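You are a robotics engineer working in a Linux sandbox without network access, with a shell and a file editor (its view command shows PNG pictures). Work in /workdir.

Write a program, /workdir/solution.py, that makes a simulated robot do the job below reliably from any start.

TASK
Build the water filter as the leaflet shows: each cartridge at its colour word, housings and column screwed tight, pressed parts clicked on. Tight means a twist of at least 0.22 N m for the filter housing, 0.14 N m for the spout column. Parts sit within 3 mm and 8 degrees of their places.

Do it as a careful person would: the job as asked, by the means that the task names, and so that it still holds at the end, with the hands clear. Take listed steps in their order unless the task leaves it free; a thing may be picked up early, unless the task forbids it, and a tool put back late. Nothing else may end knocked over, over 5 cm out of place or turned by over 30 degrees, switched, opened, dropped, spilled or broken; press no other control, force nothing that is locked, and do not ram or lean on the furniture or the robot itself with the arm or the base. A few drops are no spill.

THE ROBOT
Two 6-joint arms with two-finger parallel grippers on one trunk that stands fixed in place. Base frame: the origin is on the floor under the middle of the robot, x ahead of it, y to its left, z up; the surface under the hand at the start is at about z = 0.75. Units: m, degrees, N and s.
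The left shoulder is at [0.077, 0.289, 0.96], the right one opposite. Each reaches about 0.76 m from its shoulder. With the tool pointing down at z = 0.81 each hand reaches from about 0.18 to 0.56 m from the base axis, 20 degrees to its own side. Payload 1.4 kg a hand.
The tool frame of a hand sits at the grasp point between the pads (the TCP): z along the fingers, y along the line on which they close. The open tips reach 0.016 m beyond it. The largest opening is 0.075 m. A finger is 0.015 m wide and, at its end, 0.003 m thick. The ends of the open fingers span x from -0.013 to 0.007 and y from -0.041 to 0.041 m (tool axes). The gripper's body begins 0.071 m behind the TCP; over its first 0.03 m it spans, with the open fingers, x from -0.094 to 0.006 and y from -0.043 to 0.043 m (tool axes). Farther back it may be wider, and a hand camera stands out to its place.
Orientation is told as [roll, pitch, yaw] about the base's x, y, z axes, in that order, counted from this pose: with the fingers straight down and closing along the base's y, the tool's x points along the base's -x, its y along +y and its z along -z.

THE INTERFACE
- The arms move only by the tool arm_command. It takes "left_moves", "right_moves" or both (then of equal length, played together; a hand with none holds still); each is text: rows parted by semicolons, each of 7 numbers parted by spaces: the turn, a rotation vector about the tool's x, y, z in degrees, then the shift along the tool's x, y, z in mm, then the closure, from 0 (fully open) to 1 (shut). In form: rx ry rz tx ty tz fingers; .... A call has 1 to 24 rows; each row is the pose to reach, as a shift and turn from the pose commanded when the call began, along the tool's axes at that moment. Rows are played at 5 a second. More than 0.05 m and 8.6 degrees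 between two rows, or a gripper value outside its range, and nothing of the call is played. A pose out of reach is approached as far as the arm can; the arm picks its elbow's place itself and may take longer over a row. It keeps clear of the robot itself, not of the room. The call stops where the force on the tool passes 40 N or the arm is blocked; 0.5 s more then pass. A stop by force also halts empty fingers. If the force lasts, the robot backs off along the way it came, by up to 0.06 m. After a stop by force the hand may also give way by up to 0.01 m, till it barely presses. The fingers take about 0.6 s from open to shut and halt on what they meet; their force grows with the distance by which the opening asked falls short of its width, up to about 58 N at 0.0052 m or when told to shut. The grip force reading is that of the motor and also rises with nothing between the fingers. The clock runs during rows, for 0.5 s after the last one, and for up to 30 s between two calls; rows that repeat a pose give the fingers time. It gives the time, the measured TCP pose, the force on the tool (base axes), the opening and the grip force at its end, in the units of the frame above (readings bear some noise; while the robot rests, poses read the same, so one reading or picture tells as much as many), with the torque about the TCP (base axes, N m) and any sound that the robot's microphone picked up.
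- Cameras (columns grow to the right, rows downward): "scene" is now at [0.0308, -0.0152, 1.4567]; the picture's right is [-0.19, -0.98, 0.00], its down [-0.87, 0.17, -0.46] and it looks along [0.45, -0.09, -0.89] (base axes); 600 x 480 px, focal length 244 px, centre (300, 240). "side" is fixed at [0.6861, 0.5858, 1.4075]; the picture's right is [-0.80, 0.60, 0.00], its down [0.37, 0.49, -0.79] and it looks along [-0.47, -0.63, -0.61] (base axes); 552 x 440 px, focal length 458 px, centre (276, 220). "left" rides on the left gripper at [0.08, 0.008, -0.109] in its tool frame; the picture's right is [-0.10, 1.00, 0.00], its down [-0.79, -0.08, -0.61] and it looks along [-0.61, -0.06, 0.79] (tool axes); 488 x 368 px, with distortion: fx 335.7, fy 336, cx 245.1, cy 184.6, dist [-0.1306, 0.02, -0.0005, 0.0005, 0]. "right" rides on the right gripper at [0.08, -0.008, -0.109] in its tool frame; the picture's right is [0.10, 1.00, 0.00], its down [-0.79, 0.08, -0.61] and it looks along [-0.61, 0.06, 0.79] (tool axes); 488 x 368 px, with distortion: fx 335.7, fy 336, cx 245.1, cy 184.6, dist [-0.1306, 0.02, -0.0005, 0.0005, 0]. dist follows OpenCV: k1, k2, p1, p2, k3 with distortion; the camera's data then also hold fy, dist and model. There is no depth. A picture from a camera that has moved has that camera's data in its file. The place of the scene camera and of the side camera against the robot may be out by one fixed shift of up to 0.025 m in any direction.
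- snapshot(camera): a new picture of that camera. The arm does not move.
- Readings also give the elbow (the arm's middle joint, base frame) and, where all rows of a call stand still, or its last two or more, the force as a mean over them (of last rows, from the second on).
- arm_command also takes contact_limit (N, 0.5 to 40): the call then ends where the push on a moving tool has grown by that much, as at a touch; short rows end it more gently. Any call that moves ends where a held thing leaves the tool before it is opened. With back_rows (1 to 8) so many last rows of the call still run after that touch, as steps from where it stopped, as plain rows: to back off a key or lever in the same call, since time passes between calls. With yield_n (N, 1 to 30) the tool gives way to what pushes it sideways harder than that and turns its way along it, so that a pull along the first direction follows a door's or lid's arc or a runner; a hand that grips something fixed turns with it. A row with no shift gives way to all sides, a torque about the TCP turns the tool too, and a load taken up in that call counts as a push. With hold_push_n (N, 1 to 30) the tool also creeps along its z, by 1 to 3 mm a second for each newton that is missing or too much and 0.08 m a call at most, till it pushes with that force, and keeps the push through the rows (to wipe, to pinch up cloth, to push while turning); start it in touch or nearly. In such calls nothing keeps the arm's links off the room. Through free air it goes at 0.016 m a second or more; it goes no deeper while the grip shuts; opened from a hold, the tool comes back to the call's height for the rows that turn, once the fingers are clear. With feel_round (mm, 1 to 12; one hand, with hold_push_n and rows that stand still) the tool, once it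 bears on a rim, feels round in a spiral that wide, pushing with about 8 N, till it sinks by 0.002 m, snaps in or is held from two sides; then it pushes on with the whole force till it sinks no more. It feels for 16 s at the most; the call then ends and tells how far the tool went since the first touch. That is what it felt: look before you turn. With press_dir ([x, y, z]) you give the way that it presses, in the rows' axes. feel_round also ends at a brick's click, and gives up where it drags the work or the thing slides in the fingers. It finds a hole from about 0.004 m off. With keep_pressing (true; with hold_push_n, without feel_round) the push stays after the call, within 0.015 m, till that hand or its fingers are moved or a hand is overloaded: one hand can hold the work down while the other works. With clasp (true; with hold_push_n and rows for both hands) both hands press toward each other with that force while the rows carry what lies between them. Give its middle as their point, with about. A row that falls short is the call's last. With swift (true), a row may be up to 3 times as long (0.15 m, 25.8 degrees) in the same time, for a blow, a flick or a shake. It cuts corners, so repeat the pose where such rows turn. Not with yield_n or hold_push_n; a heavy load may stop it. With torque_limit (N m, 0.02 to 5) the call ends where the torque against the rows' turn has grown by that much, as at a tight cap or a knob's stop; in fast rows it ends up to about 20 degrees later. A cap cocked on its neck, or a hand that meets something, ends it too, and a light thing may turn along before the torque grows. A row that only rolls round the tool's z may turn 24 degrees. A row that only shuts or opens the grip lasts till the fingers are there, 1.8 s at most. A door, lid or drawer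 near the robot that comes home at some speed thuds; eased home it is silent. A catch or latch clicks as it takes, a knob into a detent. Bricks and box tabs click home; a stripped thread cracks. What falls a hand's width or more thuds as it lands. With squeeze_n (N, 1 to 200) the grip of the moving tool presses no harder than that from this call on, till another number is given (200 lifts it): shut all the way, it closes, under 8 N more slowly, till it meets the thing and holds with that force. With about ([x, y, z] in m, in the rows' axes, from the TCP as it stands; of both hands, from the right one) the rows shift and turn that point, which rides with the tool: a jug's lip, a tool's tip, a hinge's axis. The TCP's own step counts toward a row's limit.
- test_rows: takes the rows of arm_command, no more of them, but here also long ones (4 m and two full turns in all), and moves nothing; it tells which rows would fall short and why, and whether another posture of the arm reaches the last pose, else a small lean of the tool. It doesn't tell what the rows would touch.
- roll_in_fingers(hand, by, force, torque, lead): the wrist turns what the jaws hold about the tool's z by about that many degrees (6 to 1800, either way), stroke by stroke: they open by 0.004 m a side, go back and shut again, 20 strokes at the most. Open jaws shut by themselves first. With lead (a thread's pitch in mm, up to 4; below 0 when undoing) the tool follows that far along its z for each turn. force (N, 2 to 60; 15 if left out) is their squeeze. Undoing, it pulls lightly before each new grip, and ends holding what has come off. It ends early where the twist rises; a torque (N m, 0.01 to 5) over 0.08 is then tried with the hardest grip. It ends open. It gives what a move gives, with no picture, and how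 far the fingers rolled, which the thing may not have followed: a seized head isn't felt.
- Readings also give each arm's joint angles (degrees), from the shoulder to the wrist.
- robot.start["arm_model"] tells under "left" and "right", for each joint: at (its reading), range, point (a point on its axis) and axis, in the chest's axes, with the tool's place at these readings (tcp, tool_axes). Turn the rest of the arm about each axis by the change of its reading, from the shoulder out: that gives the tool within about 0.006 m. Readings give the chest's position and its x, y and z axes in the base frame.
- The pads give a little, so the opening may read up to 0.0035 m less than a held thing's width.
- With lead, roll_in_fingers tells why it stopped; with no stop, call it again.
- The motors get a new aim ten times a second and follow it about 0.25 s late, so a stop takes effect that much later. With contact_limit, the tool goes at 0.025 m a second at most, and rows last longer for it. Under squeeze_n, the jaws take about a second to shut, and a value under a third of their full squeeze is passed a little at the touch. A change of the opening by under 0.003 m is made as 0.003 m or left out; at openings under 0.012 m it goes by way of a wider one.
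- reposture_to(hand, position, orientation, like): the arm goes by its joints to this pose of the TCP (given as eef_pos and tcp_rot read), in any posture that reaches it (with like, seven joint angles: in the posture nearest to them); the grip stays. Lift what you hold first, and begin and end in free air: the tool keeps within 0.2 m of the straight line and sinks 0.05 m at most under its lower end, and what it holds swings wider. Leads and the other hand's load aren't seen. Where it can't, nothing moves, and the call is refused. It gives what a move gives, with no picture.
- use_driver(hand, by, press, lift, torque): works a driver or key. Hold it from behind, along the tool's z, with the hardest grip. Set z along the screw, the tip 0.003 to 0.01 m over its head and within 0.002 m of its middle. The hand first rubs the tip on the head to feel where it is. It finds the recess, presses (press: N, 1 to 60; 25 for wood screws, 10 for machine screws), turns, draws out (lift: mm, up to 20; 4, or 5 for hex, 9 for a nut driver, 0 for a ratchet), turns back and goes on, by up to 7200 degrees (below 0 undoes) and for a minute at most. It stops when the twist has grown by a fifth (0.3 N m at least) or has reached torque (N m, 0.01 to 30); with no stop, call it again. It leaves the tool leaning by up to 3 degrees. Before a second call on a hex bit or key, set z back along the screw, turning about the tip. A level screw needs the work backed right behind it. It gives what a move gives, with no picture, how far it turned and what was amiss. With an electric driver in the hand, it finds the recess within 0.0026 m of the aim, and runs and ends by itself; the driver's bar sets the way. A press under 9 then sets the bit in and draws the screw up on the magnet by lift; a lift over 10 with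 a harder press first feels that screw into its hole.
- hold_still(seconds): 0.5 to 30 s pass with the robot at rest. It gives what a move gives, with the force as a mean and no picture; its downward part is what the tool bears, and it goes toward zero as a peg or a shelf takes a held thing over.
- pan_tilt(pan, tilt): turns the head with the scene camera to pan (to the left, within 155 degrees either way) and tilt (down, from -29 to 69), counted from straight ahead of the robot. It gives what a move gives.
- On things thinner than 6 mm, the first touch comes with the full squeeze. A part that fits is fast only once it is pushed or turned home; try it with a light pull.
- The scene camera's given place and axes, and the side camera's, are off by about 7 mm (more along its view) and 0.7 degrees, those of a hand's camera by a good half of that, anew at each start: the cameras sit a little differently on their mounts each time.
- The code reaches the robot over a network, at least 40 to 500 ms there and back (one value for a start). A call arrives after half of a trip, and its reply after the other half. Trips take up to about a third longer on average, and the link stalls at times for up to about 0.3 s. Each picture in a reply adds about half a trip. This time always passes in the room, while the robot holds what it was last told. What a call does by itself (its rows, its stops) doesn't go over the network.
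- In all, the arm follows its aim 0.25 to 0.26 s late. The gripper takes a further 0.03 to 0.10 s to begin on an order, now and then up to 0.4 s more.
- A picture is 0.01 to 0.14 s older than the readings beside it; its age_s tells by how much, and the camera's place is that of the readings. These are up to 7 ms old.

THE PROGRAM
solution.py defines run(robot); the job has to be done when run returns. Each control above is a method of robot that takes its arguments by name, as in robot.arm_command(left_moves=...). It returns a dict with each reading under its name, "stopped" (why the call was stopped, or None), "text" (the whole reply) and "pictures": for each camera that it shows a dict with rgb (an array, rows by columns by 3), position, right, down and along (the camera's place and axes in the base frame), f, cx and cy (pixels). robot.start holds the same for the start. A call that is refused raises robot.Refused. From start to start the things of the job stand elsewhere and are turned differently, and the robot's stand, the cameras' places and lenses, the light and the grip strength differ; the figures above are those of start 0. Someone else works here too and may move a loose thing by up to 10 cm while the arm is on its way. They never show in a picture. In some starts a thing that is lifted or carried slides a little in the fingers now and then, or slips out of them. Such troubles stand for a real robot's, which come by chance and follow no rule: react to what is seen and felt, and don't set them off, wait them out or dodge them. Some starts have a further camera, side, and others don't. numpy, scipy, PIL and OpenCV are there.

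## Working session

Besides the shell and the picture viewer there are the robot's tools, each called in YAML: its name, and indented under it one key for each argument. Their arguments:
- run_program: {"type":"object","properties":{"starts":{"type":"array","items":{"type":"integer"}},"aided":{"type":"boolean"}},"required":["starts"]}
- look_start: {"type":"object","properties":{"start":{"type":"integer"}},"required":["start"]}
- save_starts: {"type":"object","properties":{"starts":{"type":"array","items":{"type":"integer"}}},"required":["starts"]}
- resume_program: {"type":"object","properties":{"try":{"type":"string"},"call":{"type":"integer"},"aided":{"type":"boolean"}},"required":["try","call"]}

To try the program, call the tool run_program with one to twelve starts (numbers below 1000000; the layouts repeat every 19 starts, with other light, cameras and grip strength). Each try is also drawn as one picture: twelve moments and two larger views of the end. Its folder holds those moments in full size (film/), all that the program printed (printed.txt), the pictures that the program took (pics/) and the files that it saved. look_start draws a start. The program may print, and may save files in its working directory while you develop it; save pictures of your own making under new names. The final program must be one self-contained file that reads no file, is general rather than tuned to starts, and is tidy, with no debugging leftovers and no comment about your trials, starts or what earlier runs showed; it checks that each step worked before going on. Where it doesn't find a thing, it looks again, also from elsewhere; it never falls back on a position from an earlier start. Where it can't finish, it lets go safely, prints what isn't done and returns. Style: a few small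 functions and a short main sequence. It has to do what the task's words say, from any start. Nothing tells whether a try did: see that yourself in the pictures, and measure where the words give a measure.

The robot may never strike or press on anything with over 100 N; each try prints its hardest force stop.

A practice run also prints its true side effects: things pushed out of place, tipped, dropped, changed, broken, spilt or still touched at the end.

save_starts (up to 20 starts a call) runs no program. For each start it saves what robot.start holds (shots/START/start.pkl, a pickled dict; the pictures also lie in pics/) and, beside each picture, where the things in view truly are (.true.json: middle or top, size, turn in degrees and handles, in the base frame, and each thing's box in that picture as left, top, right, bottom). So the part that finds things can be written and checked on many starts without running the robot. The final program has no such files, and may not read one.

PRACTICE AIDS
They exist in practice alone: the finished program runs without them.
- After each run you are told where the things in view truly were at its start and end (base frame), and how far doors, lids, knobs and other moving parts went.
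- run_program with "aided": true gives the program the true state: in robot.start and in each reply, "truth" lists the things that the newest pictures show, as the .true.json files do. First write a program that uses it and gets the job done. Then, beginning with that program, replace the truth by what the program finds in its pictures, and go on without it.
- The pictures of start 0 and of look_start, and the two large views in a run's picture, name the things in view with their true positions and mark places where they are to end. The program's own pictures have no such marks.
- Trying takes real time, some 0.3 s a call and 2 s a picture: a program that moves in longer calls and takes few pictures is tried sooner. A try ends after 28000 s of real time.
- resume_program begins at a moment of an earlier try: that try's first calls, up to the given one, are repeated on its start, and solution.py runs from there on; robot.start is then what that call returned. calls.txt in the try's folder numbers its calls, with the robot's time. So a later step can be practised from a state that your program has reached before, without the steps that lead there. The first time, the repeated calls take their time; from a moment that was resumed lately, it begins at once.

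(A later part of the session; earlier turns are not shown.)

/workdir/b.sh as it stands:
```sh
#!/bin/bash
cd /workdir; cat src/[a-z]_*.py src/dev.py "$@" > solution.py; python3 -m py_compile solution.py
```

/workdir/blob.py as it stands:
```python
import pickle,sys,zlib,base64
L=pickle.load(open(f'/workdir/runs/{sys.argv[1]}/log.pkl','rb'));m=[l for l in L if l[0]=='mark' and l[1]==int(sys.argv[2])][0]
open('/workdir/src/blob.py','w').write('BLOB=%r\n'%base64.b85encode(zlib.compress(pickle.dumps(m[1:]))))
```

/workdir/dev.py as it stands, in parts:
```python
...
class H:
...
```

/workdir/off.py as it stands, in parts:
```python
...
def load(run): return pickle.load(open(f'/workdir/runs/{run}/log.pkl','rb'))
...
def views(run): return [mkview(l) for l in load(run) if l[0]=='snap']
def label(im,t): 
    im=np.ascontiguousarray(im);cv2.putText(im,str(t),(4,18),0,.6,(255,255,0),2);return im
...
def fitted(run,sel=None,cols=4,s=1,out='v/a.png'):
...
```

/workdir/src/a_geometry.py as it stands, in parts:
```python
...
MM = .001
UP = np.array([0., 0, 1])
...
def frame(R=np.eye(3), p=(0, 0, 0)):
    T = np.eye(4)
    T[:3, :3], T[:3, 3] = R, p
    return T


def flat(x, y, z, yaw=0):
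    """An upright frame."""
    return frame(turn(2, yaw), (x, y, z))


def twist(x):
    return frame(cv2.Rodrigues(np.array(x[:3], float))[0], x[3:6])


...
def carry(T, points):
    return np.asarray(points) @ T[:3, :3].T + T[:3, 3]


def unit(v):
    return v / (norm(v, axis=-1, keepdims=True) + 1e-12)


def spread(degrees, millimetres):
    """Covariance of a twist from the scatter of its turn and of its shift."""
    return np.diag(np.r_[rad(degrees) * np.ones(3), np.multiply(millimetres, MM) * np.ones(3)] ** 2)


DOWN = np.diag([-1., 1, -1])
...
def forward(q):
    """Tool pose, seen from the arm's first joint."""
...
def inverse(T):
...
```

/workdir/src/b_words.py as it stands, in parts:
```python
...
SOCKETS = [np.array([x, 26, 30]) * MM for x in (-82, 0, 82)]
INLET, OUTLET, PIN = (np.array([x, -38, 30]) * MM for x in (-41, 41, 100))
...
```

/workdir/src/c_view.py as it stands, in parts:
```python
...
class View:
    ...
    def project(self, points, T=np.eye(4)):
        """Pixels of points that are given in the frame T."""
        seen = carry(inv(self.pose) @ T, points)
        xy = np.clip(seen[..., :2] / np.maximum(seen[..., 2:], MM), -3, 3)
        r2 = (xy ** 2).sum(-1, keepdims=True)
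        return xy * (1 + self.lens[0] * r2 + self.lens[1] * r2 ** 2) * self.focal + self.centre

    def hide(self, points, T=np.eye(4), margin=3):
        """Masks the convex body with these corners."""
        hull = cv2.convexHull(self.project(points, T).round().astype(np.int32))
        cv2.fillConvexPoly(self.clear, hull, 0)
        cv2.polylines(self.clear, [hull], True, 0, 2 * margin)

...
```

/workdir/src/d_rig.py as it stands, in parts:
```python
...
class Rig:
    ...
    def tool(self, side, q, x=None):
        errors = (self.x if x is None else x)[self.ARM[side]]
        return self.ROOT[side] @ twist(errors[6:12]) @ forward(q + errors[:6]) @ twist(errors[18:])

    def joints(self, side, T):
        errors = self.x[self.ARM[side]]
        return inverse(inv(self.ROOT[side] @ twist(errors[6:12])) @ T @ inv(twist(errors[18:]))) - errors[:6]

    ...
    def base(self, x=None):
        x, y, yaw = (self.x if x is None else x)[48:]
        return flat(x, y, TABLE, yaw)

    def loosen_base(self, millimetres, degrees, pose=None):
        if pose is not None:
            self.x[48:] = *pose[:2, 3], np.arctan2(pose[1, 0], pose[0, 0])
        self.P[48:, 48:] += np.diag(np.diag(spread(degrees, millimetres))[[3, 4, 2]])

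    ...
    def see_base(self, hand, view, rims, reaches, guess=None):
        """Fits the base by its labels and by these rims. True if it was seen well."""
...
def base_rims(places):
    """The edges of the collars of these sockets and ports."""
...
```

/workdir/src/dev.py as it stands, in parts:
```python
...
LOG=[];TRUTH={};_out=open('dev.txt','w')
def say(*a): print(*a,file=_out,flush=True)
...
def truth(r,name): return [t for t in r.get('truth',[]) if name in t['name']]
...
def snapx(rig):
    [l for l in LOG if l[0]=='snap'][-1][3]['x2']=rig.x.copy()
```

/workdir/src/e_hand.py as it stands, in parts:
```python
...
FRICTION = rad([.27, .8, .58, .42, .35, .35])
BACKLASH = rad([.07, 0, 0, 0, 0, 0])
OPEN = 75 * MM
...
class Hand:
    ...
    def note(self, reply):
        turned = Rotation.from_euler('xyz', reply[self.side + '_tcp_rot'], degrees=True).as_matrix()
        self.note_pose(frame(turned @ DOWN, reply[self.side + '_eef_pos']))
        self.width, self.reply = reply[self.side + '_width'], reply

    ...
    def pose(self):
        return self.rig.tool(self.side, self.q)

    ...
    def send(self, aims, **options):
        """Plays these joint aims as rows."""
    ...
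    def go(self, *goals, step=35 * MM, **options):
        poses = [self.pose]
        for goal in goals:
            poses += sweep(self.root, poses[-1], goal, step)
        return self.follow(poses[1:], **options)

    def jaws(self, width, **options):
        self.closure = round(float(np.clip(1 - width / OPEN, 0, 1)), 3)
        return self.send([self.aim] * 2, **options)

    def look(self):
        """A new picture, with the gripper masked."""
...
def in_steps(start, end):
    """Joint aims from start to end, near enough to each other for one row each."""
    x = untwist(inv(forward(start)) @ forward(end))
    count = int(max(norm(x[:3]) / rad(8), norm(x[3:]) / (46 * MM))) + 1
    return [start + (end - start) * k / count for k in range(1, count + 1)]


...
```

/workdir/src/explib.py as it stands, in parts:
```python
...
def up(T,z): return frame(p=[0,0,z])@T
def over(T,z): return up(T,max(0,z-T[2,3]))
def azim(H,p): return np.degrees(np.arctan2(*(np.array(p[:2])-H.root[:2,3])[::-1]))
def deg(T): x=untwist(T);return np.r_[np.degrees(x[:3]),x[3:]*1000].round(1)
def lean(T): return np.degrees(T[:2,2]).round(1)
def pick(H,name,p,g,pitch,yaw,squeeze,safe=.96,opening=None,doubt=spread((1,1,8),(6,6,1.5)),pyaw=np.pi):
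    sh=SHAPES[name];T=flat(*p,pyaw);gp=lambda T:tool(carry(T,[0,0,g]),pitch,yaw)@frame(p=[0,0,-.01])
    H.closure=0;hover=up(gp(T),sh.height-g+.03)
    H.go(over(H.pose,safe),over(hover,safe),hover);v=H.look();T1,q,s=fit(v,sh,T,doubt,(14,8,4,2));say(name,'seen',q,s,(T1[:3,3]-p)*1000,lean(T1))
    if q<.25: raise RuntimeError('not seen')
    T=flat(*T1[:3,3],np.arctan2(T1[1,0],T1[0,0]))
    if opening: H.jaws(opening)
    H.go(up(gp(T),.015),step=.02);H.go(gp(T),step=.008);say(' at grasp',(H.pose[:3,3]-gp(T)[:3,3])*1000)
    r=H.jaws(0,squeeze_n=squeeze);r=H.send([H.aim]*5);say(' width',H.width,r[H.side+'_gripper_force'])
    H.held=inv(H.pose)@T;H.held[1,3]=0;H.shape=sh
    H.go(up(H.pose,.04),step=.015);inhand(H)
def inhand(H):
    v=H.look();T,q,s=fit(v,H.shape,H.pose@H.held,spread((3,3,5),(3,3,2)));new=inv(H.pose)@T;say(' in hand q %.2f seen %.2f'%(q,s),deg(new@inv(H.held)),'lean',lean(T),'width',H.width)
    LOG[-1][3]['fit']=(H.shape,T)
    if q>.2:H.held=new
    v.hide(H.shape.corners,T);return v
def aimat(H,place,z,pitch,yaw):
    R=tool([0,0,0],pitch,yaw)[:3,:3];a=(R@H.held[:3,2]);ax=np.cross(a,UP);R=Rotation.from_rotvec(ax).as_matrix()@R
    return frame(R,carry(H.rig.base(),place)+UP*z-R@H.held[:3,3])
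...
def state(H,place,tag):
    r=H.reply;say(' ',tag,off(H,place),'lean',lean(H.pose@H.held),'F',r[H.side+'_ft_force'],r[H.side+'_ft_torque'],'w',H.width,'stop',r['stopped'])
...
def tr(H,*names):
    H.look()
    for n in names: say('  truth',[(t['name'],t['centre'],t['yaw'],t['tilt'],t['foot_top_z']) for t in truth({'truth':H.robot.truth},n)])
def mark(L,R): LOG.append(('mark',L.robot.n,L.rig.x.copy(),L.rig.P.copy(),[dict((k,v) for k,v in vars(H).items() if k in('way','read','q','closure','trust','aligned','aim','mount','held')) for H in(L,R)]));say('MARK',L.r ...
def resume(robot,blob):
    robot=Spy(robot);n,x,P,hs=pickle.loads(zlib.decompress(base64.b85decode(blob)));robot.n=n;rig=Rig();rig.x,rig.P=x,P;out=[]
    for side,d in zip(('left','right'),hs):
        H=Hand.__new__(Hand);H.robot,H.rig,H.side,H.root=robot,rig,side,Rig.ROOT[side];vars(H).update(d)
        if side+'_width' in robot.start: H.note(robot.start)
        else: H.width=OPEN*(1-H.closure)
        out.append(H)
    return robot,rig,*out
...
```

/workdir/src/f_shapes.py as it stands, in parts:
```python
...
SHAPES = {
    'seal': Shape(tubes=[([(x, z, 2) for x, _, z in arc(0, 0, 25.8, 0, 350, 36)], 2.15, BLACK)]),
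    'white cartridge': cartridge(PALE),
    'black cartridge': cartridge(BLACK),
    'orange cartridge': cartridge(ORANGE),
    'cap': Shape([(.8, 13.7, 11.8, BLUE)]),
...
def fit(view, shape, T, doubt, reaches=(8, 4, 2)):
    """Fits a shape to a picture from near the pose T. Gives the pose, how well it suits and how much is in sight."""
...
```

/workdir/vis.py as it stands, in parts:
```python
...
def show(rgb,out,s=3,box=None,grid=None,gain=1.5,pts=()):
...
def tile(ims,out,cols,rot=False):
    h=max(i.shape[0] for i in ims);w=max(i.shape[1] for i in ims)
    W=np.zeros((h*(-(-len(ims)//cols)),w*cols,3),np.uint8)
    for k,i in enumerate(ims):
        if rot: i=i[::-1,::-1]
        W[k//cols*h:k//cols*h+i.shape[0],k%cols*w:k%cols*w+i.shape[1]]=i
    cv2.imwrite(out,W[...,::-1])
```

View /workdir/v/a.png

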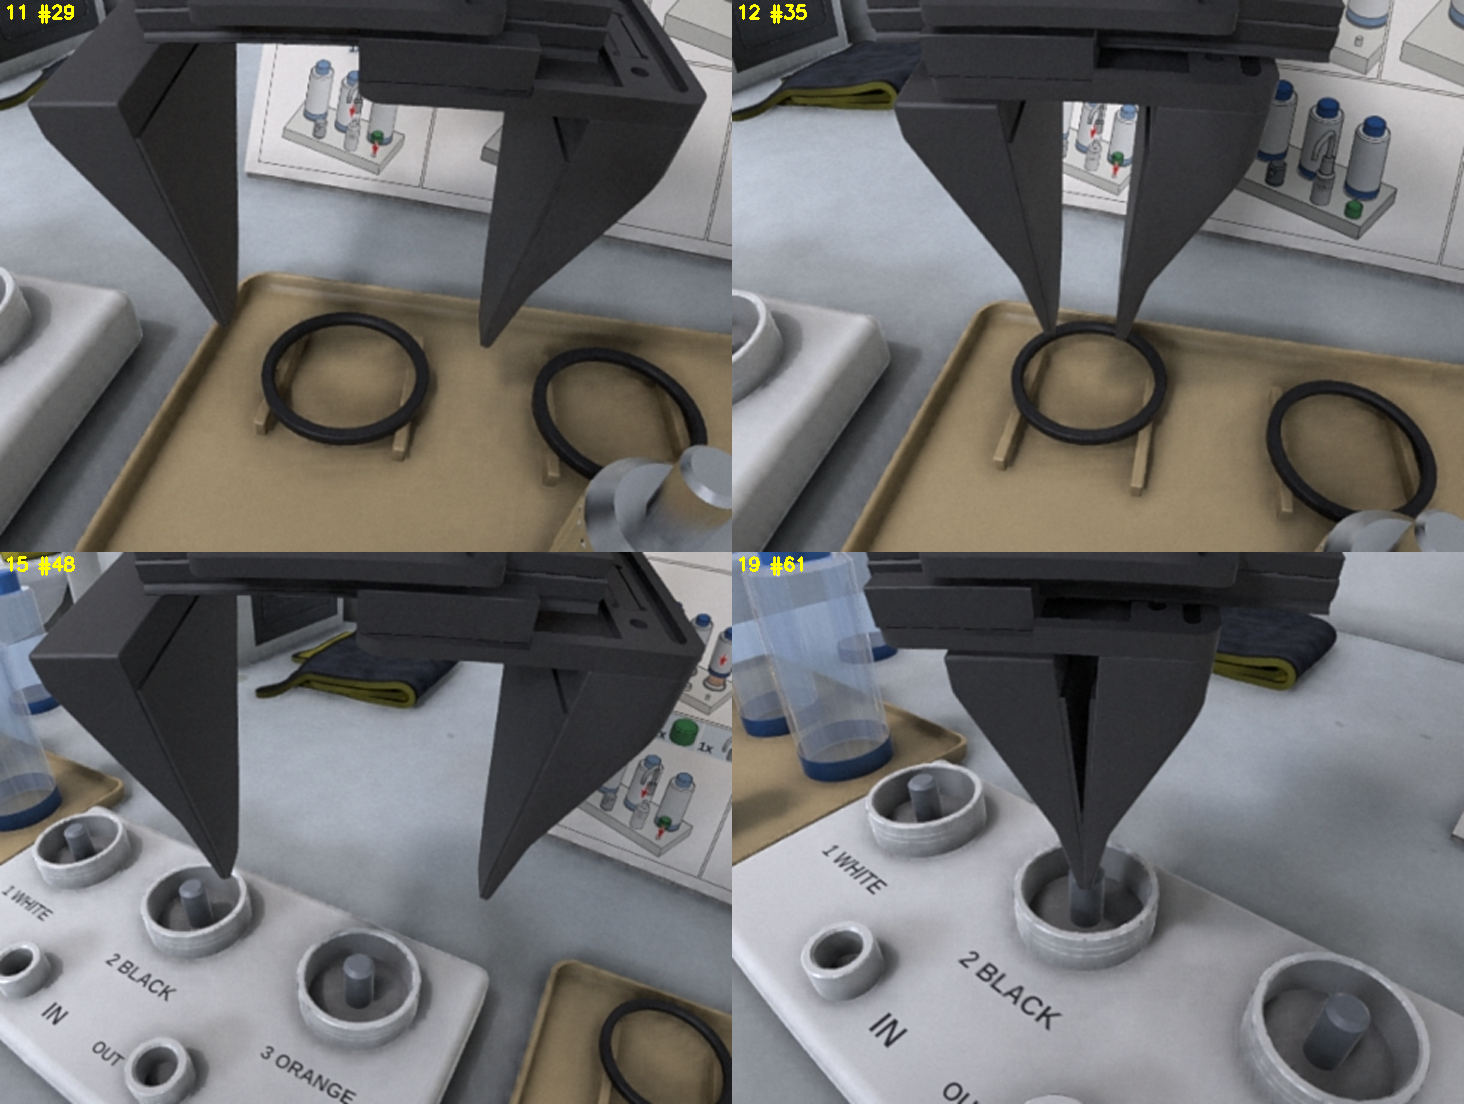

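```bash
cd /workdir && python3 blob.py 007_start4 27 && cat > src/exp3.py <<'EOF'
def sendlog(H,aim,n=3,tag=''):
    r=H.send(in_steps(H.aim,aim)+[aim]*n);LOG.append(('force',tag,aim.copy(),H.read.copy(),r));return r
def repost(H,q):
    T=H.root@forward(q);rpy=Rotation.from_matrix(T[:3,:3]@DOWN).as_euler('xyz',degrees=True)
    r=H.robot.reposture_to(hand=H.side,position=[round(float(x),5) for x in T[:3,3]],orientation=[round(float(x),3) for x in rpy]);H.note(r);say('repost',np.degrees(q-H.read),r['time_s'],r['text'][:300]);H.aim=q.copy()
def lowtip(pitch,d=.014): return -(tool([0,0,0],pitch,0)[:3,:3]@np.array([[.0065,0,d],[-.006,0,d]]).T)[2].min()
def liftlook(H,name):
    H.look();say(' width',H.width,H.reply[H.side+'_gripper_force'])
    z=H.pose
    for dz in(.008,.03): 
        r=H.go(up(z,dz),step=.006);H.look();say('  lift',(H.pose[:3,3]-z[:3,3])*1000,H.width,[(t['centre'],t['tilt']) for t in truth({'truth':H.robot.truth},name)])
def main(robot):
    robot,rig,L,R=resume(robot,BLOB)
    R.closure=1;T=tool([.33,-.07,.80],15,30);R.go(over(T,.9),T);say('aim-read',np.degrees(R.aim-R.read),robot.last['time_s'])
    repost(R,R.read+rad([1,-1,0,1,0,0]));sendlog(R,R.aim,tag='free')
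    a=forward(R.aim);dz=.765-R.pose[2,3]
    for d in[(0,0,0),(0,0,-10),(0,0,-20),(0,0,-30),(0,0,-45),(10,0,-45),(-10,0,-45),(0,10,-45),(0,-10,-45),(0,0,-45),(0,0,-30),(0,0,-15),(0,0,0),(0,0,30)]:
        r=sendlog(R,inverse(frame(p=np.array(d)*MM+UP*dz)@a),tag=d);say(d,R.pose[:3,3]*1000,r['right_ft_force'],r['right_ft_torque'],np.degrees(R.aim-R.read))
    R.closure=0
    # across, high
    p=np.array([.505,-.245,.761]);T=tool([p[0],p[1],.7615+lowtip(15)],15,0);T[0,3]-=.004
    R.go(over(R.pose,.9),over(T,.9),up(T,.03));S,q,s=fit(R.look(),SHAPES['seal'],flat(*p),spread((5,5,1),(6,6,2)),(14,8,4,2));say('seal',S[:3,3]*1000,q)
    T[:2,3]+=S[:2,3]-p[:2];T[2,3]-=.0015;R.go(up(T,.01));R.go(T,step=.005);say('at',(R.pose[:3,3]-T[:3,3])*1000);R.look()
    R.jaws(.053,squeeze_n=200);R.send([R.aim]*3);liftlook(R,'seal');R.go(up(T,.003));R.jaws(.075);R.go(up(T,.06))
    # wall, side
    p=np.array([.505,-.335,.761]);T=tool([p[0]-.004,p[1]+.0258,.757+lowtip(25)],25,0)
    R.go(over(T,.85),up(T,.03));S,q,s=fit(R.look(),SHAPES['seal'],flat(*p),spread((5,5,1),(6,6,2)),(14,8,4,2));say('seal',S[:3,3]*1000,q)
    T[:2,3]+=S[:2,3]-p[:2];R.jaws(.024);R.go(up(T,.01));R.go(T,step=.005);say('at',(R.pose[:3,3]-T[:3,3])*1000);R.look()
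    R.jaws(0,squeeze_n=8);R.send([R.aim]*5);liftlook(R,'seal');mark(L,R)
    R.held=inv(R.pose)@up(flat(*S[:3,3]),R.pose[2,3]-T[2,3]);R.shape=SHAPES['seal'];inhand(R);mark(L,R)
EOF
./b.sh src/blob.py src/explib.py src/exp3.py
```

```text
(no output)
```

resume_program:
  try: "007_start4"
  call: 27
  aided: true

```text
start 4: the program ran to its end; ended at 125 s after 46 calls; force stops 0; side effects: filter seal1 is still touched; picture: runs/008_start4/film.png
truly, at the start (base frame, m): filter base middle [0.45, -0.04, 0.776], turned -90.0 degrees; housing seal middle [0.505, -0.245, 0.763], turned -90.0 degrees; sediment cartridge middle [0.39, 0.289, 0.808], turned -13.0 degrees; cartridge cap middle [0.305, 0.345, 0.761], turned -90.0 degrees; housing seal middle [0.505, -0.335, 0.763], turned -90.0 degrees; carbon cartridge middle [0.4, 0.165, 0.808], turned -90.0 degrees; cartridge cap middle [0.305, 0.255, 0.761], turned -90.0 degrees; housing seal middle [0.505, -0.425, 0.763], turned -90.0 degrees; mineral cartridge middle [0.4, 0.345, 0.808], turned -90.0 degrees; cartridge cap middle [0.305, 0.165, 0.761], turned -90.0 degrees; inlet strainer middle [0.305, -0.235, 0.764], turned -90.0 degrees; flow limiter middle [0.4, -0.235, 0.764], turned -90.0 degrees; filter housing middle [0.623, 0.341, 0.816], turned 94.0 degrees; filter housing middle [0.5, 0.255, 0.82], turned -90.0 degrees; filter housing middle [0.5, 0.165, 0.82], turned -90.0 degrees; inlet elbow middle [0.313, -0.3, 0.772], turned -90.0 degrees
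truly, at the end (base frame, m): filter base middle [0.45, -0.04, 0.776], turned -90.0 degrees; housing seal middle [0.505, -0.244, 0.763], turned -89.0 degrees; sediment cartridge middle [0.39, 0.289, 0.808], turned -13.0 degrees; cartridge cap middle [0.305, 0.345, 0.761], turned -90.0 degrees; housing seal middle [0.509, -0.336, 0.798], turned -89.0 degrees; carbon cartridge middle [0.4, 0.165, 0.808], turned -90.0 degrees; cartridge cap middle [0.305, 0.255, 0.761], turned -90.0 degrees; housing seal middle [0.505, -0.424, 0.763], turned -90.0 degrees; mineral cartridge middle [0.4, 0.345, 0.808], turned -90.0 degrees; cartridge cap middle [0.305, 0.165, 0.761], turned -90.0 degrees; inlet strainer middle [0.305, -0.235, 0.764], turned -90.0 degrees; flow limiter middle [0.4, -0.235, 0.764], turned -90.0 degrees; filter housing middle [0.623, 0.341, 0.816], turned 94.0 degrees; filter housing middle [0.5, 0.255, 0.82], turned -90.0 degrees; filter housing middle [0.5, 0.165, 0.82], turned -90.0 degrees; inlet elbow middle [0.313, -0.3, 0.772], turned -90.0 degrees
```

```bash
cd /workdir && cut -c1-330 runs/008_start4/dev.txt && python3 -c "
from off import *
V=views('008_start4');print(len(V))
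tile([label(show(v.raw,None,2,box=(130,60,370,260),gain=200/np.percentile(v.raw,97))[::-1,::-1],k) for k,v in enumerate(V) if k not in(0,5)],'v/a.png',3)
"
```

```text
aim-read [ 0.28  0.65  0.42 -0.46 -0.45  0.24] 69.0
   #29 70s reposture_to {'hand': 'right', 'position': [0.32218, -0.06962, 0.80338], 'orientation': [1.8, -13.9, 32.2]}  
repost [ 0.27 -0.86 -0.01  0.36  0.01  0.05] 69.9 time_s: 69.9
left_eef_pos: [0.2807, 0.3594, 0.9989]
left_tcp_rot: [-1.2, -10.0, 1.6]
left_ft_force: [1.1, 0.8, 1.6]
left_ft_torque: [-0.01, -0.02, -0.01]
left_width: 0.075
left_gripper_force: 0.1
left_joint angles: [-15.1, -8.7, 0.0, 107.3, 71.9, 86.5, -13.2]
left_elbow: [0.041, 0.2952, 1.2211]
righ
(0, 0, 0) [325.39 -67.62 775.64] [0.0, -1.0, 0.7] [-0.04, 0.03, 0.05] [ 0.16  0.75  0.37 -0.41 -0.02  0.08]
(0, 0, -10) [324.15 -68.61 766.9 ] [0.0, -1.6, 4.4] [0.02, 0.01, 0.0] [ 0.1   1.07  0.23 -0.8   0.07  0.02]
(0, 0, -20) [324.35 -68.42 766.09] [-2.3, -3.3, 11.4] [-0.08, 0.04, 0.06] [ 0.1   2.47  0.74 -2.82  0.05  0.02]
(0, 0, -30) [324.05 -68.73 765.7 ] [-4.1, -4.3, 19.0] [-0.05, 0.06, -0.05] [ 0.11  4.16  0.87 -4.64  0.05  0.02]
(0, 0, -45) [323.64 -68.76 764.19] [-6.9, -6.4, 31.2] [-0.13, 0.11, -0.04] [ 0.08  6.48  1.19 -7.47  0.03 -0.01]
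(10, 0, -45) [325.78 -68.97 764.73] [-7.3, -4.5, 29.8] [-0.14, 0.11, 0.0] [-0.45  6.32  1.51 -9.32 -0.08 -0.48]
(-10, 0, -45) [322.95 -67.86 765.08] [-3.6, -4.4, 30.7] [-0.12, 0.13, 0.02] [ 0.49  6.06  2.43 -7.52  0.8   1.  ]
(0, 10, -45) [323.78 -67.03 764.79] [-5.8, -6.7, 29.9] [-0.05, 0.12, -0.01] [ 0.57  6.5   1.24 -8.81  0.88  1.1 ]
(0, -10, -45) [324.75 -69.61 764.74] [-4.9, -2.4, 30.9] [-0.15, 0.14, -0.03] [-0.76  5.96  2.46 -7.7   0.05 -0.62]
(0, 0, -45) [324.12 -68.45 764.88] [-7.1, -5.1, 29.4] [-0.09, 0.12, -0.01] [ 0.19  6.5   1.36 -7.64 -0.32  0.58]
(0, 0, -30) [324.32 -68.43 765.88] [-2.1, -3.7, 19.3] [-0.07, 0.09, 0.03] [ 0.2   4.07  1.1  -4.85 -0.31  0.59]
(0, 0, -15) [324.22 -68.72 766.48] [-1.1, -1.9, 8.3] [-0.02, 0.02, 0.06] [ 0.23  1.69  0.62 -1.99 -0.31  0.62]
(0, 0, 0) [323.94 -68.6  767.27] [0.8, 0.2, -0.6] [0.06, -0.05, 0.04] [ 0.15 -0.61  0.11  0.71 -0.16  0.34]
(0, 0, 30) [320.23 -71.59 794.18] [0.1, -0.6, -1.1] [-0.01, 0.0, 0.04] [ 0.19 -0.76 -0.42  0.39 -0.2   0.35]
seal [ 505.66 -241.73  761.58] 0.5908220344239934
at [-1.4  -0.24 -0.27]
   #50 101s arm_command {'squeeze_n': 200}  
 width 0.0531 0.2
  lift [0.9  0.16 8.12] 0.0531 [([0.505, -0.244, 0.763], 0), ([0.505, -0.335, 0.763], 0), ([0.505, -0.425, 0.763], 0)]
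  lift [ 0.54  0.51 29.13] 0.053 [([0.506, -0.244, 0.763], 0), ([0.505, -0.335, 0.763], 0), ([0.505, -0.425, 0.763], 0)]
seal [ 505.59 -333.71  762.3 ] 0.22343759116572356
at [ 0.06 -0.25 -0.55]
   #66 119s arm_command {'squeeze_n': 8}  
 width 0.005 8.6
  lift [0.84 0.48 5.41] 0.005 [([0.505, -0.244, 0.763], 0), ([0.506, -0.337, 0.771], 5), ([0.505, -0.424, 0.763], 0)]
  lift [ 3.57  1.15 31.62] 0.005 [([0.505, -0.244, 0.763], 0), ([0.509, -0.336, 0.798], 5), ([0.505, -0.424, 0.763], 0)]
MARK 72
 in hand q 0.03 seen 0.78 [ 0.7 -1.3 -0.3 -0.4  0.8 -0.4] lean [-1.3  0.8] width 0.005
MARK 73
11
```

View /workdir/v/a.png

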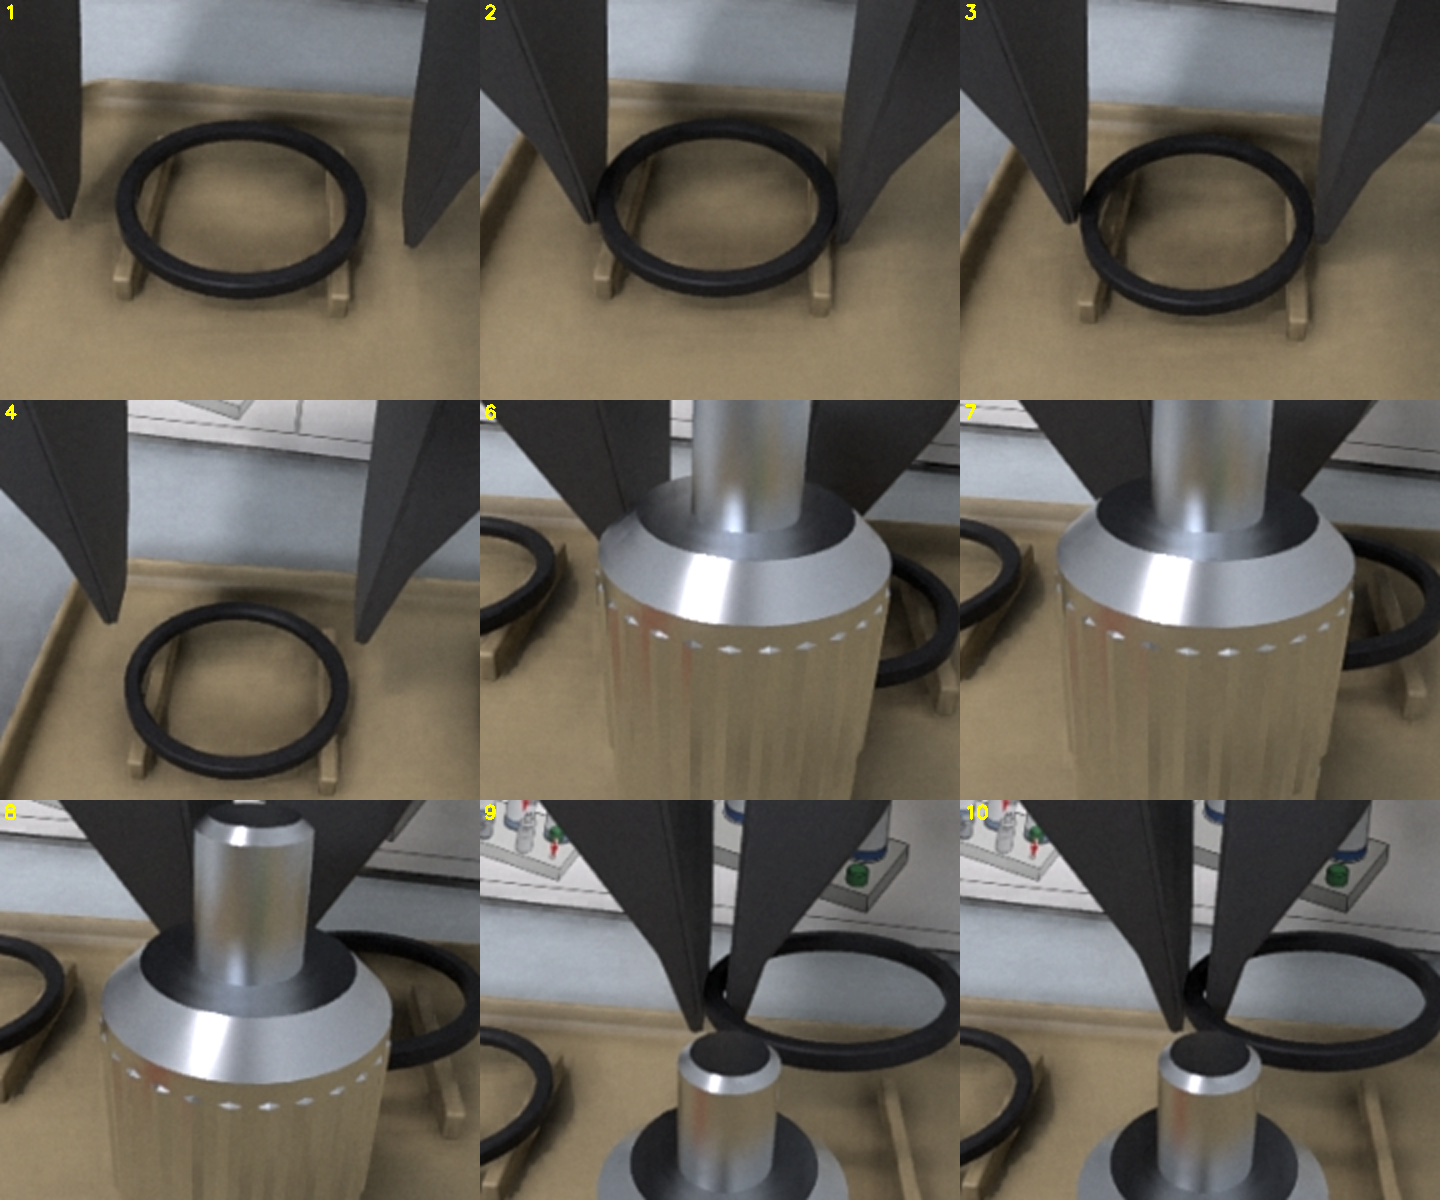

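```bash
cd /workdir && cat > kfit.py <<'EOF'
from off import *
L=[l for l in load('008_start4') if l[0]=='force']
def jac(q):
    T=forward(q);J=[]
    for d in np.eye(6):
        U=forward(q+d*1e-6);J.append(np.r_[Rotation.from_matrix(U[:3,:3]@T[:3,:3].T).as_rotvec(),U[:3,3]-T[:3,3]]/1e-6)
    return np.array(J).T
A=[];B=[]
for _,tag,aim,read,r in L:
    tau=-jac(read).T@np.r_[r['right_ft_torque'],r['right_ft_force']];print(tag,tau,np.degrees(aim-read),r.get('right_mean force'));A.append(aim-read);B.append(tau)
A=np.array(A);B=np.array(B)
for j in range(6): print(j,np.polyfit(A[:,j],B[:,j],1))
print(L[3][4]['text'][-900:])
print([t for t in L[0][4].get('truth',[])][:2])
V=views('008_start4');print([t for t in V[1].truth if 'seal' in t['name']][0])
EOF
python3 kfit.py
```

```text
free [-0.24 -0.13 -0.11 -0.01 -0.12 -0.06] [ 0.28 -0.89  0.01  0.37  0.01  0.06] [0.85, 0.56, -0.36]
(0, 0, 0) [ 0.22  0.07 -0.17 -0.19  0.12  0.09] [ 0.16  0.75  0.37 -0.41 -0.02  0.08] [0.03, -0.21, 0.68]
(0, 0, -10) [ 0.42  1.26  0.44 -0.17  0.16  0.05] [ 0.1   1.07  0.23 -0.8   0.07  0.02] [0.03, -0.88, 3.59]
(0, 0, -20) [ 0.28  2.94  0.53 -0.83  0.13  0.12] [ 0.1   2.47  0.74 -2.82  0.05  0.02] [-1.95, -2.98, 11.67]
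(0, 0, -30) [ 0.24  5.06  1.17 -1.18  0.01 -0.01] [ 0.11  4.16  0.87 -4.64  0.05  0.02] [-4.64, -4.66, 19.81]
(0, 0, -45) [ 0.13  8.31  1.96 -1.94 -0.07  0.  ] [ 0.08  6.48  1.19 -7.47  0.03 -0.01] [-6.26, -6.59, 30.31]
(10, 0, -45) [-0.48  8.07  2.   -1.96 -0.36 -0.04] [-0.45  6.32  1.51 -9.32 -0.08 -0.48] [-7.19, -4.81, 30.22]
(-10, 0, -45) [ 0.3   8.88  3.53 -0.93  0.08  0.08] [ 0.49  6.06  2.43 -7.52  0.8   1.  ] [-3.51, -5.02, 29.46]
(0, 10, -45) [ 0.43  8.09  1.97 -1.92  0.1   0.08] [ 0.57  6.5   1.24 -8.81  0.88  1.1 ] [-5.35, -7.23, 29.86]
(0, -10, -45) [-0.46  8.99  3.64 -0.91 -0.37 -0.1 ] [-0.76  5.96  2.46 -7.7   0.05 -0.62] [-4.79, -2.73, 29.76]
(0, 0, -45) [-0.28  7.89  1.94 -1.78 -0.31 -0.04] [ 0.19  6.5   1.36 -7.64 -0.32  0.58] [-6.07, -5.93, 30.16]
(0, 0, -30) [ 0.46  5.51  2.01 -0.75  0.11  0.08] [ 0.2   4.07  1.1  -4.85 -0.31  0.59] [-2.91, -3.44, 19.09]
(0, 0, -15) [ 0.19  2.32  0.74 -0.39  0.06  0.09] [ 0.23  1.69  0.62 -1.99 -0.31  0.62] [-1.16, -1.53, 8.51]
(0, 0, 0) [0.09 0.02 0.27 0.25 0.04 0.05] [ 0.15 -0.61  0.11  0.71 -0.16  0.34] [0.71, -0.08, -0.69]
(0, 0, 30) [ 0.14 -0.42 -0.36 -0.1   0.09  0.07] [ 0.19 -0.76 -0.42  0.39 -0.2   0.35] [0.07, -0.27, -1.01]
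0 [38.29  0.02]
1 [72.04  0.28]
2 [85.17 -0.07]
3 [10.85 -0.06]
4 [ 6.69 -0.03]
5 [4.69 0.01]
time_s: 75.8
left_eef_pos: [0.2805, 0.3594, 0.9989]
left_tcp_rot: [-1.2, -10.0, 1.7]
left_ft_force: [-0.5, 0.6, -0.1]
left_mean force: [0.81, -0.02, 0.5]
left_ft_torque: [-0.02, -0.01, -0.01]
left_width: 0.075
left_gripper_force: 0.1
left_joint angles: [-15.1, -8.7, 0.0, 107.4, 71.9, 86.5, -13.2]
left_elbow: [0.041, 0.2952, 1.2211]
right_eef_pos: [0.3244, -0.0688, 0.7668]
right_tcp_rot: [1.8, -14.3, 32.1]
right_ft_force: [-2.3, -3.3, 11.4]
right_mean force: [-1.95, -2.98, 11.67]
right_ft_torque: [-0.08, 0.04, 0.06]
right_width: 0.0
right_gripper_force: 40.9
right_joint angles: [40.3, 30.4, 0.0, 118.0, 17.2, 90.2, 8.0]
right_elbow: [0.177, -0.201, 1.1881]
right joints allow a turn about the tool's z of: [110.0, -130.0]
chest position: [-0.0001, 0.0, 0.9598]
chest axes: [[1.0, 0.0, 0.0002], [0.0, 1.0, 0.0], [-0.0002, 0.0, 1.0]]
[{'name': 'filter base', 'centre': [0.45, -0.04, 0.776], 'size': [0.25, 0.126, 0.051], 'yaw': -90.0, 'tilt': 0, 'foot_top_z': [0.75, 0.801]}, {'name': 'housing seal', 'centre': [0.505, -0.245, 0.763], 'size': [0.056, 0.056, 0.004], 'yaw': -90.0, 'tilt': 0, 'foot_top_z': [0.761, 0.765]}]
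{'name': 'housing seal', 'centre': [0.505, -0.245, 0.763], 'size': [0.056, 0.056, 0.004], 'yaw': -90.0, 'tilt': 0, 'foot_top_z': [0.761, 0.765]}
```

```bash
cd /workdir
python3 - <<'EOF'
import re
s=open('/workdir/src/e_hand.py').read()
s=s.replace("BACKLASH =","STIFFNESS = np.array([80, 80, 80, 10, 10, 10])\nBACKLASH =")
s=s.replace('''    def jaws(self''','''    def strain(self, T, point, force):
        """The joint aims with which the hand, at the pose T, pushes with this force at this point."""
        q, local = self.rig.joints(self.side, T), carry(inv(T), point)
        moves = [(carry(self.rig.tool(self.side, q + d * 1e-6), local) - point) / 1e-6 for d in np.eye(6)]
        return q + np.array(moves) @ force / STIFFNESS

    def play(self, *aims, rest=1, **options):
        """Goes through these joint aims, and rests at the last."""
        rows = [self.aim]
        for aim in aims:
            rows += in_steps(rows[-1], aim)
        return self.send(rows[1:] + rows[-1:] * rest, **options)

    def jaws(self''')
open('/workdir/src/e_hand.py','w').write(s)
EOF
python3 blob.py 008_start4 72 && cat > src/exp4.py <<'EOF'
def lowtip(R): return -(R@np.array([[.007,0,.016],[-.006,0,.016]]).T)[2].min()
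def seal_fit(H,wide=1):
    v=H.look();T,q,s=fit(v,H.shape,H.pose@H.held,spread((6*wide,6*wide,1),(3*wide,3*wide,2*wide)),(16,8,4,2));new=inv(H.pose)@T;say(' in hand q %.2f seen %.2f'%(q,s),deg(new@inv(H.held)),'lean',lean(T),'width',H.width,'rel',new[:3,3]*1000)
    LOG[-1][3]['fit']=(H.shape,T)
    if q>.2:H.held=new
    v.hide(H.shape.corners,T);return v
def place_seal(H,S,pit,tilt,side_err=0):
    c=carry(H.rig.base(),S);yaw=azim(H,c);T=aimat(H,S,.04,pit,yaw);H.go(over(H.pose,.9),over(T,.9),T)
    H.rig.loosen_base(1,.4);v=seal_fit(H);say('base',H.rig.see_base(H,v,base_rims([s for s in SOCKETS+[INLET,OUTLET] if s is not S]),(8,4,2)));snapx(H.rig)
    c=carry(H.rig.base(),S);T=aimat(H,S,0,pit,yaw);far=unit((c-T[:3,3])*[1,1,0]);ax=np.cross(UP,far)
    T=frame(p=c)@twist([*ax*rad(tilt),0,0,0])@frame(p=-c)@T
    T[2,3]=c[2]+.014+lowtip(T[:3,:3])+.001;T[:3,3]+=ax*side_err*MM
    for e,h in((4,14),(4,5),(-2.5,0)):
        H.go(frame(p=far*e*MM+UP*h*MM)@T,step=.004,free=h>5);state(H,S,(e,h))
    seal_fit(H);H.jaws(.016);H.send([H.aim]*2);H.look();H.go(up(H.pose,.04),step=.01);tr(H,'seal')
def pick_seal(H,p,pit,yaw,sg):
    def gp(S):
        R=tool([0,0,0],pit,yaw)[:3,:3];w=carry(S,np.array([0,0,.002]))+sg*.0258*unit(R[:,1]-S[:3,2]*(R[:,1]@S[:3,2]))
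        T=frame(R,w-R@[-.002,0,.013]);T[2,3]=w[2]-.0035+lowtip(R);return T
    S=flat(*p);T=gp(S);H.closure=.7;H.go(over(H.pose,.9),over(T,.9),up(T,.04));v=H.look();S,q,s=fit(v,SHAPES['seal'],S,spread((5,5,1),(6,6,2)),(14,8,4,2));LOG[-1][3]['fit']=(SHAPES['seal'],S);say('seal',S[:3,3]*1000,lean(S),q)
    T=gp(S);H.go(up(T,.012));H.go(T,step=.005,free=False);say('at',(H.pose[:3,3]-T[:3,3])*1000);H.jaws(0,squeeze_n=8);H.send([H.aim]*4);say('w',H.width)
    H.held=inv(H.pose)@S;H.held[1,3]=-sg*.0258;H.go(up(H.pose,.05),step=.015);say('w',H.width)
def main(robot):
    robot,rig,L,R=resume(robot,BLOB);R.shape=SHAPES['seal'];R.width=.005
    R.held=frame(tool([0,0,0],25,0)[:3,:3].T,[-.002,-.0258,.009])
    place_seal(R,SOCKETS[1],25,12);mark(L,R)
    pick_seal(R,(.505,-.244,.761),20,8,1);place_seal(R,SOCKETS[0],20,12,2);mark(L,R)
    pick_seal(R,(.505,-.424,.761),20,-20,1);place_seal(R,SOCKETS[2],20,3);mark(L,R)
EOF
./b.sh src/blob.py src/explib.py src/exp4.py
```

```text
(no output)
```

resume_program:
  try: "008_start4"
  call: 72
  aided: true

```text
start 4: the program ran to its end; ended at 196 s after 48 calls; force stops 0; side effects: none; picture: runs/009_start4/film.png
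truly, at the start (base frame, m): filter base middle [0.45, -0.04, 0.776], turned -90.0 degrees; housing seal middle [0.505, -0.245, 0.763], turned -90.0 degrees; sediment cartridge middle [0.39, 0.289, 0.808], turned -13.0 degrees; cartridge cap middle [0.305, 0.345, 0.761], turned -90.0 degrees; housing seal middle [0.505, -0.335, 0.763], turned -90.0 degrees; carbon cartridge middle [0.4, 0.165, 0.808], turned -90.0 degrees; cartridge cap middle [0.305, 0.255, 0.761], turned -90.0 degrees; housing seal middle [0.505, -0.425, 0.763], turned -90.0 degrees; mineral cartridge middle [0.4, 0.345, 0.808], turned -90.0 degrees; cartridge cap middle [0.305, 0.165, 0.761], turned -90.0 degrees; inlet strainer middle [0.305, -0.235, 0.764], turned -90.0 degrees; flow limiter middle [0.4, -0.235, 0.764], turned -90.0 degrees; filter housing middle [0.623, 0.341, 0.816], turned 94.0 degrees; filter housing middle [0.5, 0.255, 0.82], turned -90.0 degrees; filter housing middle [0.5, 0.165, 0.82], turned -90.0 degrees; inlet elbow middle [0.313, -0.3, 0.772], turned -90.0 degrees
truly, at the end (base frame, m): filter base middle [0.45, -0.04, 0.776], turned -90.0 degrees; housing seal middle [0.475, 0.041, 0.792], turned -61.0 degrees; sediment cartridge middle [0.39, 0.289, 0.808], turned -13.0 degrees; cartridge cap middle [0.305, 0.345, 0.761], turned -90.0 degrees; housing seal middle [0.474, -0.04, 0.79], turned -55.0 degrees; carbon cartridge middle [0.4, 0.165, 0.808], turned -90.0 degrees; cartridge cap middle [0.305, 0.255, 0.761], turned -90.0 degrees; housing seal middle [0.473, -0.121, 0.791], turned -49.0 degrees; mineral cartridge middle [0.4, 0.345, 0.808], turned -90.0 degrees; cartridge cap middle [0.305, 0.165, 0.761], turned -90.0 degrees; inlet strainer middle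 [0.305, -0.234, 0.764], turned -90.0 degrees; flow limiter middle [0.4, -0.233, 0.764], turned -90.0 degrees; filter housing middle [0.623, 0.341, 0.816], turned 94.0 degrees; filter housing middle [0.5, 0.255, 0.82], turned -90.0 degrees; filter housing middle [0.5, 0.165, 0.82], turned -90.0 degrees; inlet elbow middle [0.313, -0.299, 0.772], turned -90.0 degrees
```

```bash
cd /workdir && cut -c1-290 runs/009_start4/dev.txt | sed 's/housing seal//g' && python3 -c "
from off import *
print(fitted('009_start4',None,5,.7))
"
```

```text
 in hand q 0.68 seen 0.72 [ 4.3  3.  -2.   2.3  1.6 -1.5] lean [-0.1  5.3] width 0.005 rel [ -0.17 -24.69   5.63]
base True
  (4, 14) [ 4.75  2.73 33.42] lean [ 7.4 -8.8] F [0.0, 0.7, 0.0] [-0.03, -0.03, -0.05] w 0.005 stop None
  (4, 5) [ 4.36  0.85 23.1 ] lean [ 8.1 -8.9] F [-0.7, -1.3, 1.5] [0.0, -0.02, 0.01] w 0.005 stop None
  (-2.5, 0) [-0.93 -0.56 20.82] lean [ 7.7 -9.2] F [0.6, -1.0, 2.3] [0.01, 0.02, 0.01] w 0.005 stop None
 in hand q 0.64 seen 0.75 [ 1.6 -1.6 -1.   2.7  1.1 -0.9] lean [ 5.3 -8.6] width 0.005 rel [  1.95 -23.78   4.01]
  truth [('', [0.505, -0.244, 0.763], -89.0, 0, [0.761, 0.765]), ('', [0.474, -0.04, 0.79], -55.0, 17, [0.777, 0.804]), ('', [0.505, -0.424, 0.763], -90.0, 0, [0.761, 0.765])]
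MARK 83
seal [ 505.2  -241.34  761.27] [0.1 0.4] 0.6207076356881146
at [ 1.16 -0.24  1.03]
   #88 148s arm_command {'squeeze_n': 8}  
w 0.0046
w 0.0046
 in hand q 0.66 seen 0.75 [ 1.9  0.  -0.7  0.2  1.4 -2.9] lean [-1.5  1.2] width 0.0046 rel [  0.48 -24.91  12.46]
base False
  (4, 14) [ 1.75  5.36 28.89] lean [ 8.5 -7.5] F [-1.9, -2.2, -0.2] [-0.02, -0.04, -0.02] w 0.0046 stop None
  (4, 5) [ 2.31  3.36 16.59] lean [ 9.4 -7.9] F [-4.3, -1.5, 0.6] [0.01, -0.01, -0.01] w 0.0046 stop None
  (-2.5, 0) [ 0.33  2.05 14.24] lean [ 9.1 -7.9] F [3.5, 0.7, 1.0] [0.02, 0.01, 0.01] w 0.0046 stop None
 in hand q 0.67 seen 0.75 [ 1.1 -1.1 -0.4  0.3  0.2  0.4] lean [ 7.6 -7.8] width 0.0046 rel [  0.36 -24.98  12.34]
  truth [('', [0.475, 0.041, 0.792], -61.0, 20, [0.776, 0.807]), ('', [0.474, -0.04, 0.79], -55.0, 17, [0.777, 0.804]), ('', [0.506, -0.423, 0.763], -90.0, 0, [0.761, 0.765])]
MARK 101
seal [ 506.8  -422.69  762.96] [0.2 0.7] 0.6496229243824512
at [-0.11 -0.07  0.25]
   #107 178s arm_command {'squeeze_n': 8}  
w 0.0058
w 0.0038
 in hand q 0.66 seen 0.81 [-2.   2.1  0.7  2.6  0.4 -1.4] lean [ 3.1 -0.9] width 0.0038 rel [  3.29 -24.84  15.58]
base True
  (4, 14) [ 5.19  1.13 28.57] lean [ 1.8 -1.9] F [0.4, 0.5, 0.1] [-0.02, 0.05, -0.02] w 0.0038 stop None
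  (4, 5) [ 3.7   1.22 20.56] lean [ 1.9 -2.4] F [-0.4, 0.4, 1.7] [-0.02, 0.02, -0.01] w 0.0038 stop None
  (-2.5, 0) [-2.06 -0.56 16.14] lean [ 1.4 -2.7] F [0.1, -1.2, 0.3] [-0.03, 0.05, 0.04] w 0.0038 stop None
 in hand q 0.68 seen 0.81 [ 1.1 -0.9 -0.4  0.2  0.1  0.9] lean [ 0.1 -2.1] width 0.0038 rel [  3.08 -25.11  16.01]
  truth [('', [0.475, 0.041, 0.792], -61.0, 20, [0.776, 0.807]), ('', [0.474, -0.04, 0.79], -55.0, 17, [0.777, 0.804]), ('', [0.473, -0.121, 0.791], -49.0, 18, [0.776, 0.805])]
MARK 120
14
```

View /workdir/v/a.png

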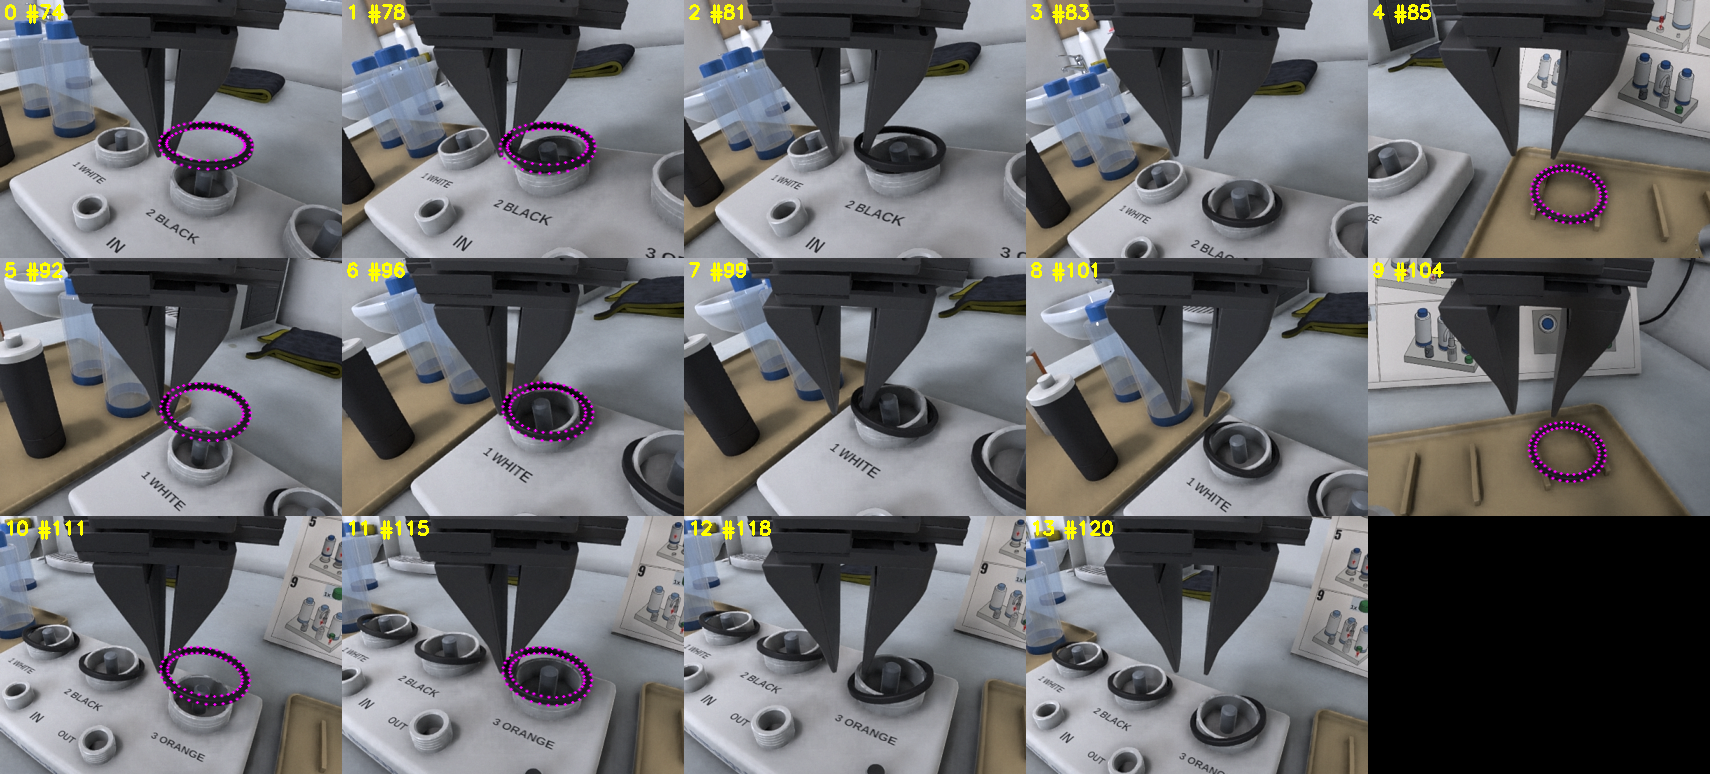

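```bash
cd /workdir && python3 -c "
from off import *
V=views('009_start4')
def crop(k,S):
    v=V[k];u,w=v.project(SOCKETS[S]+UP*.01,v.rig.base()).astype(int);return label(show(v.raw,None,3,box=(max(u-85,0),max(w-62,0),u+85,w+62),gain=220/np.percentile(v.raw,97))[::-1,::-1],k)
tile([crop(*a) for a in((2,1),(3,1),(7,0),(8,0),(12,2),(13,2))],'v/a.png',3)
"
```

```text
(no output)
```

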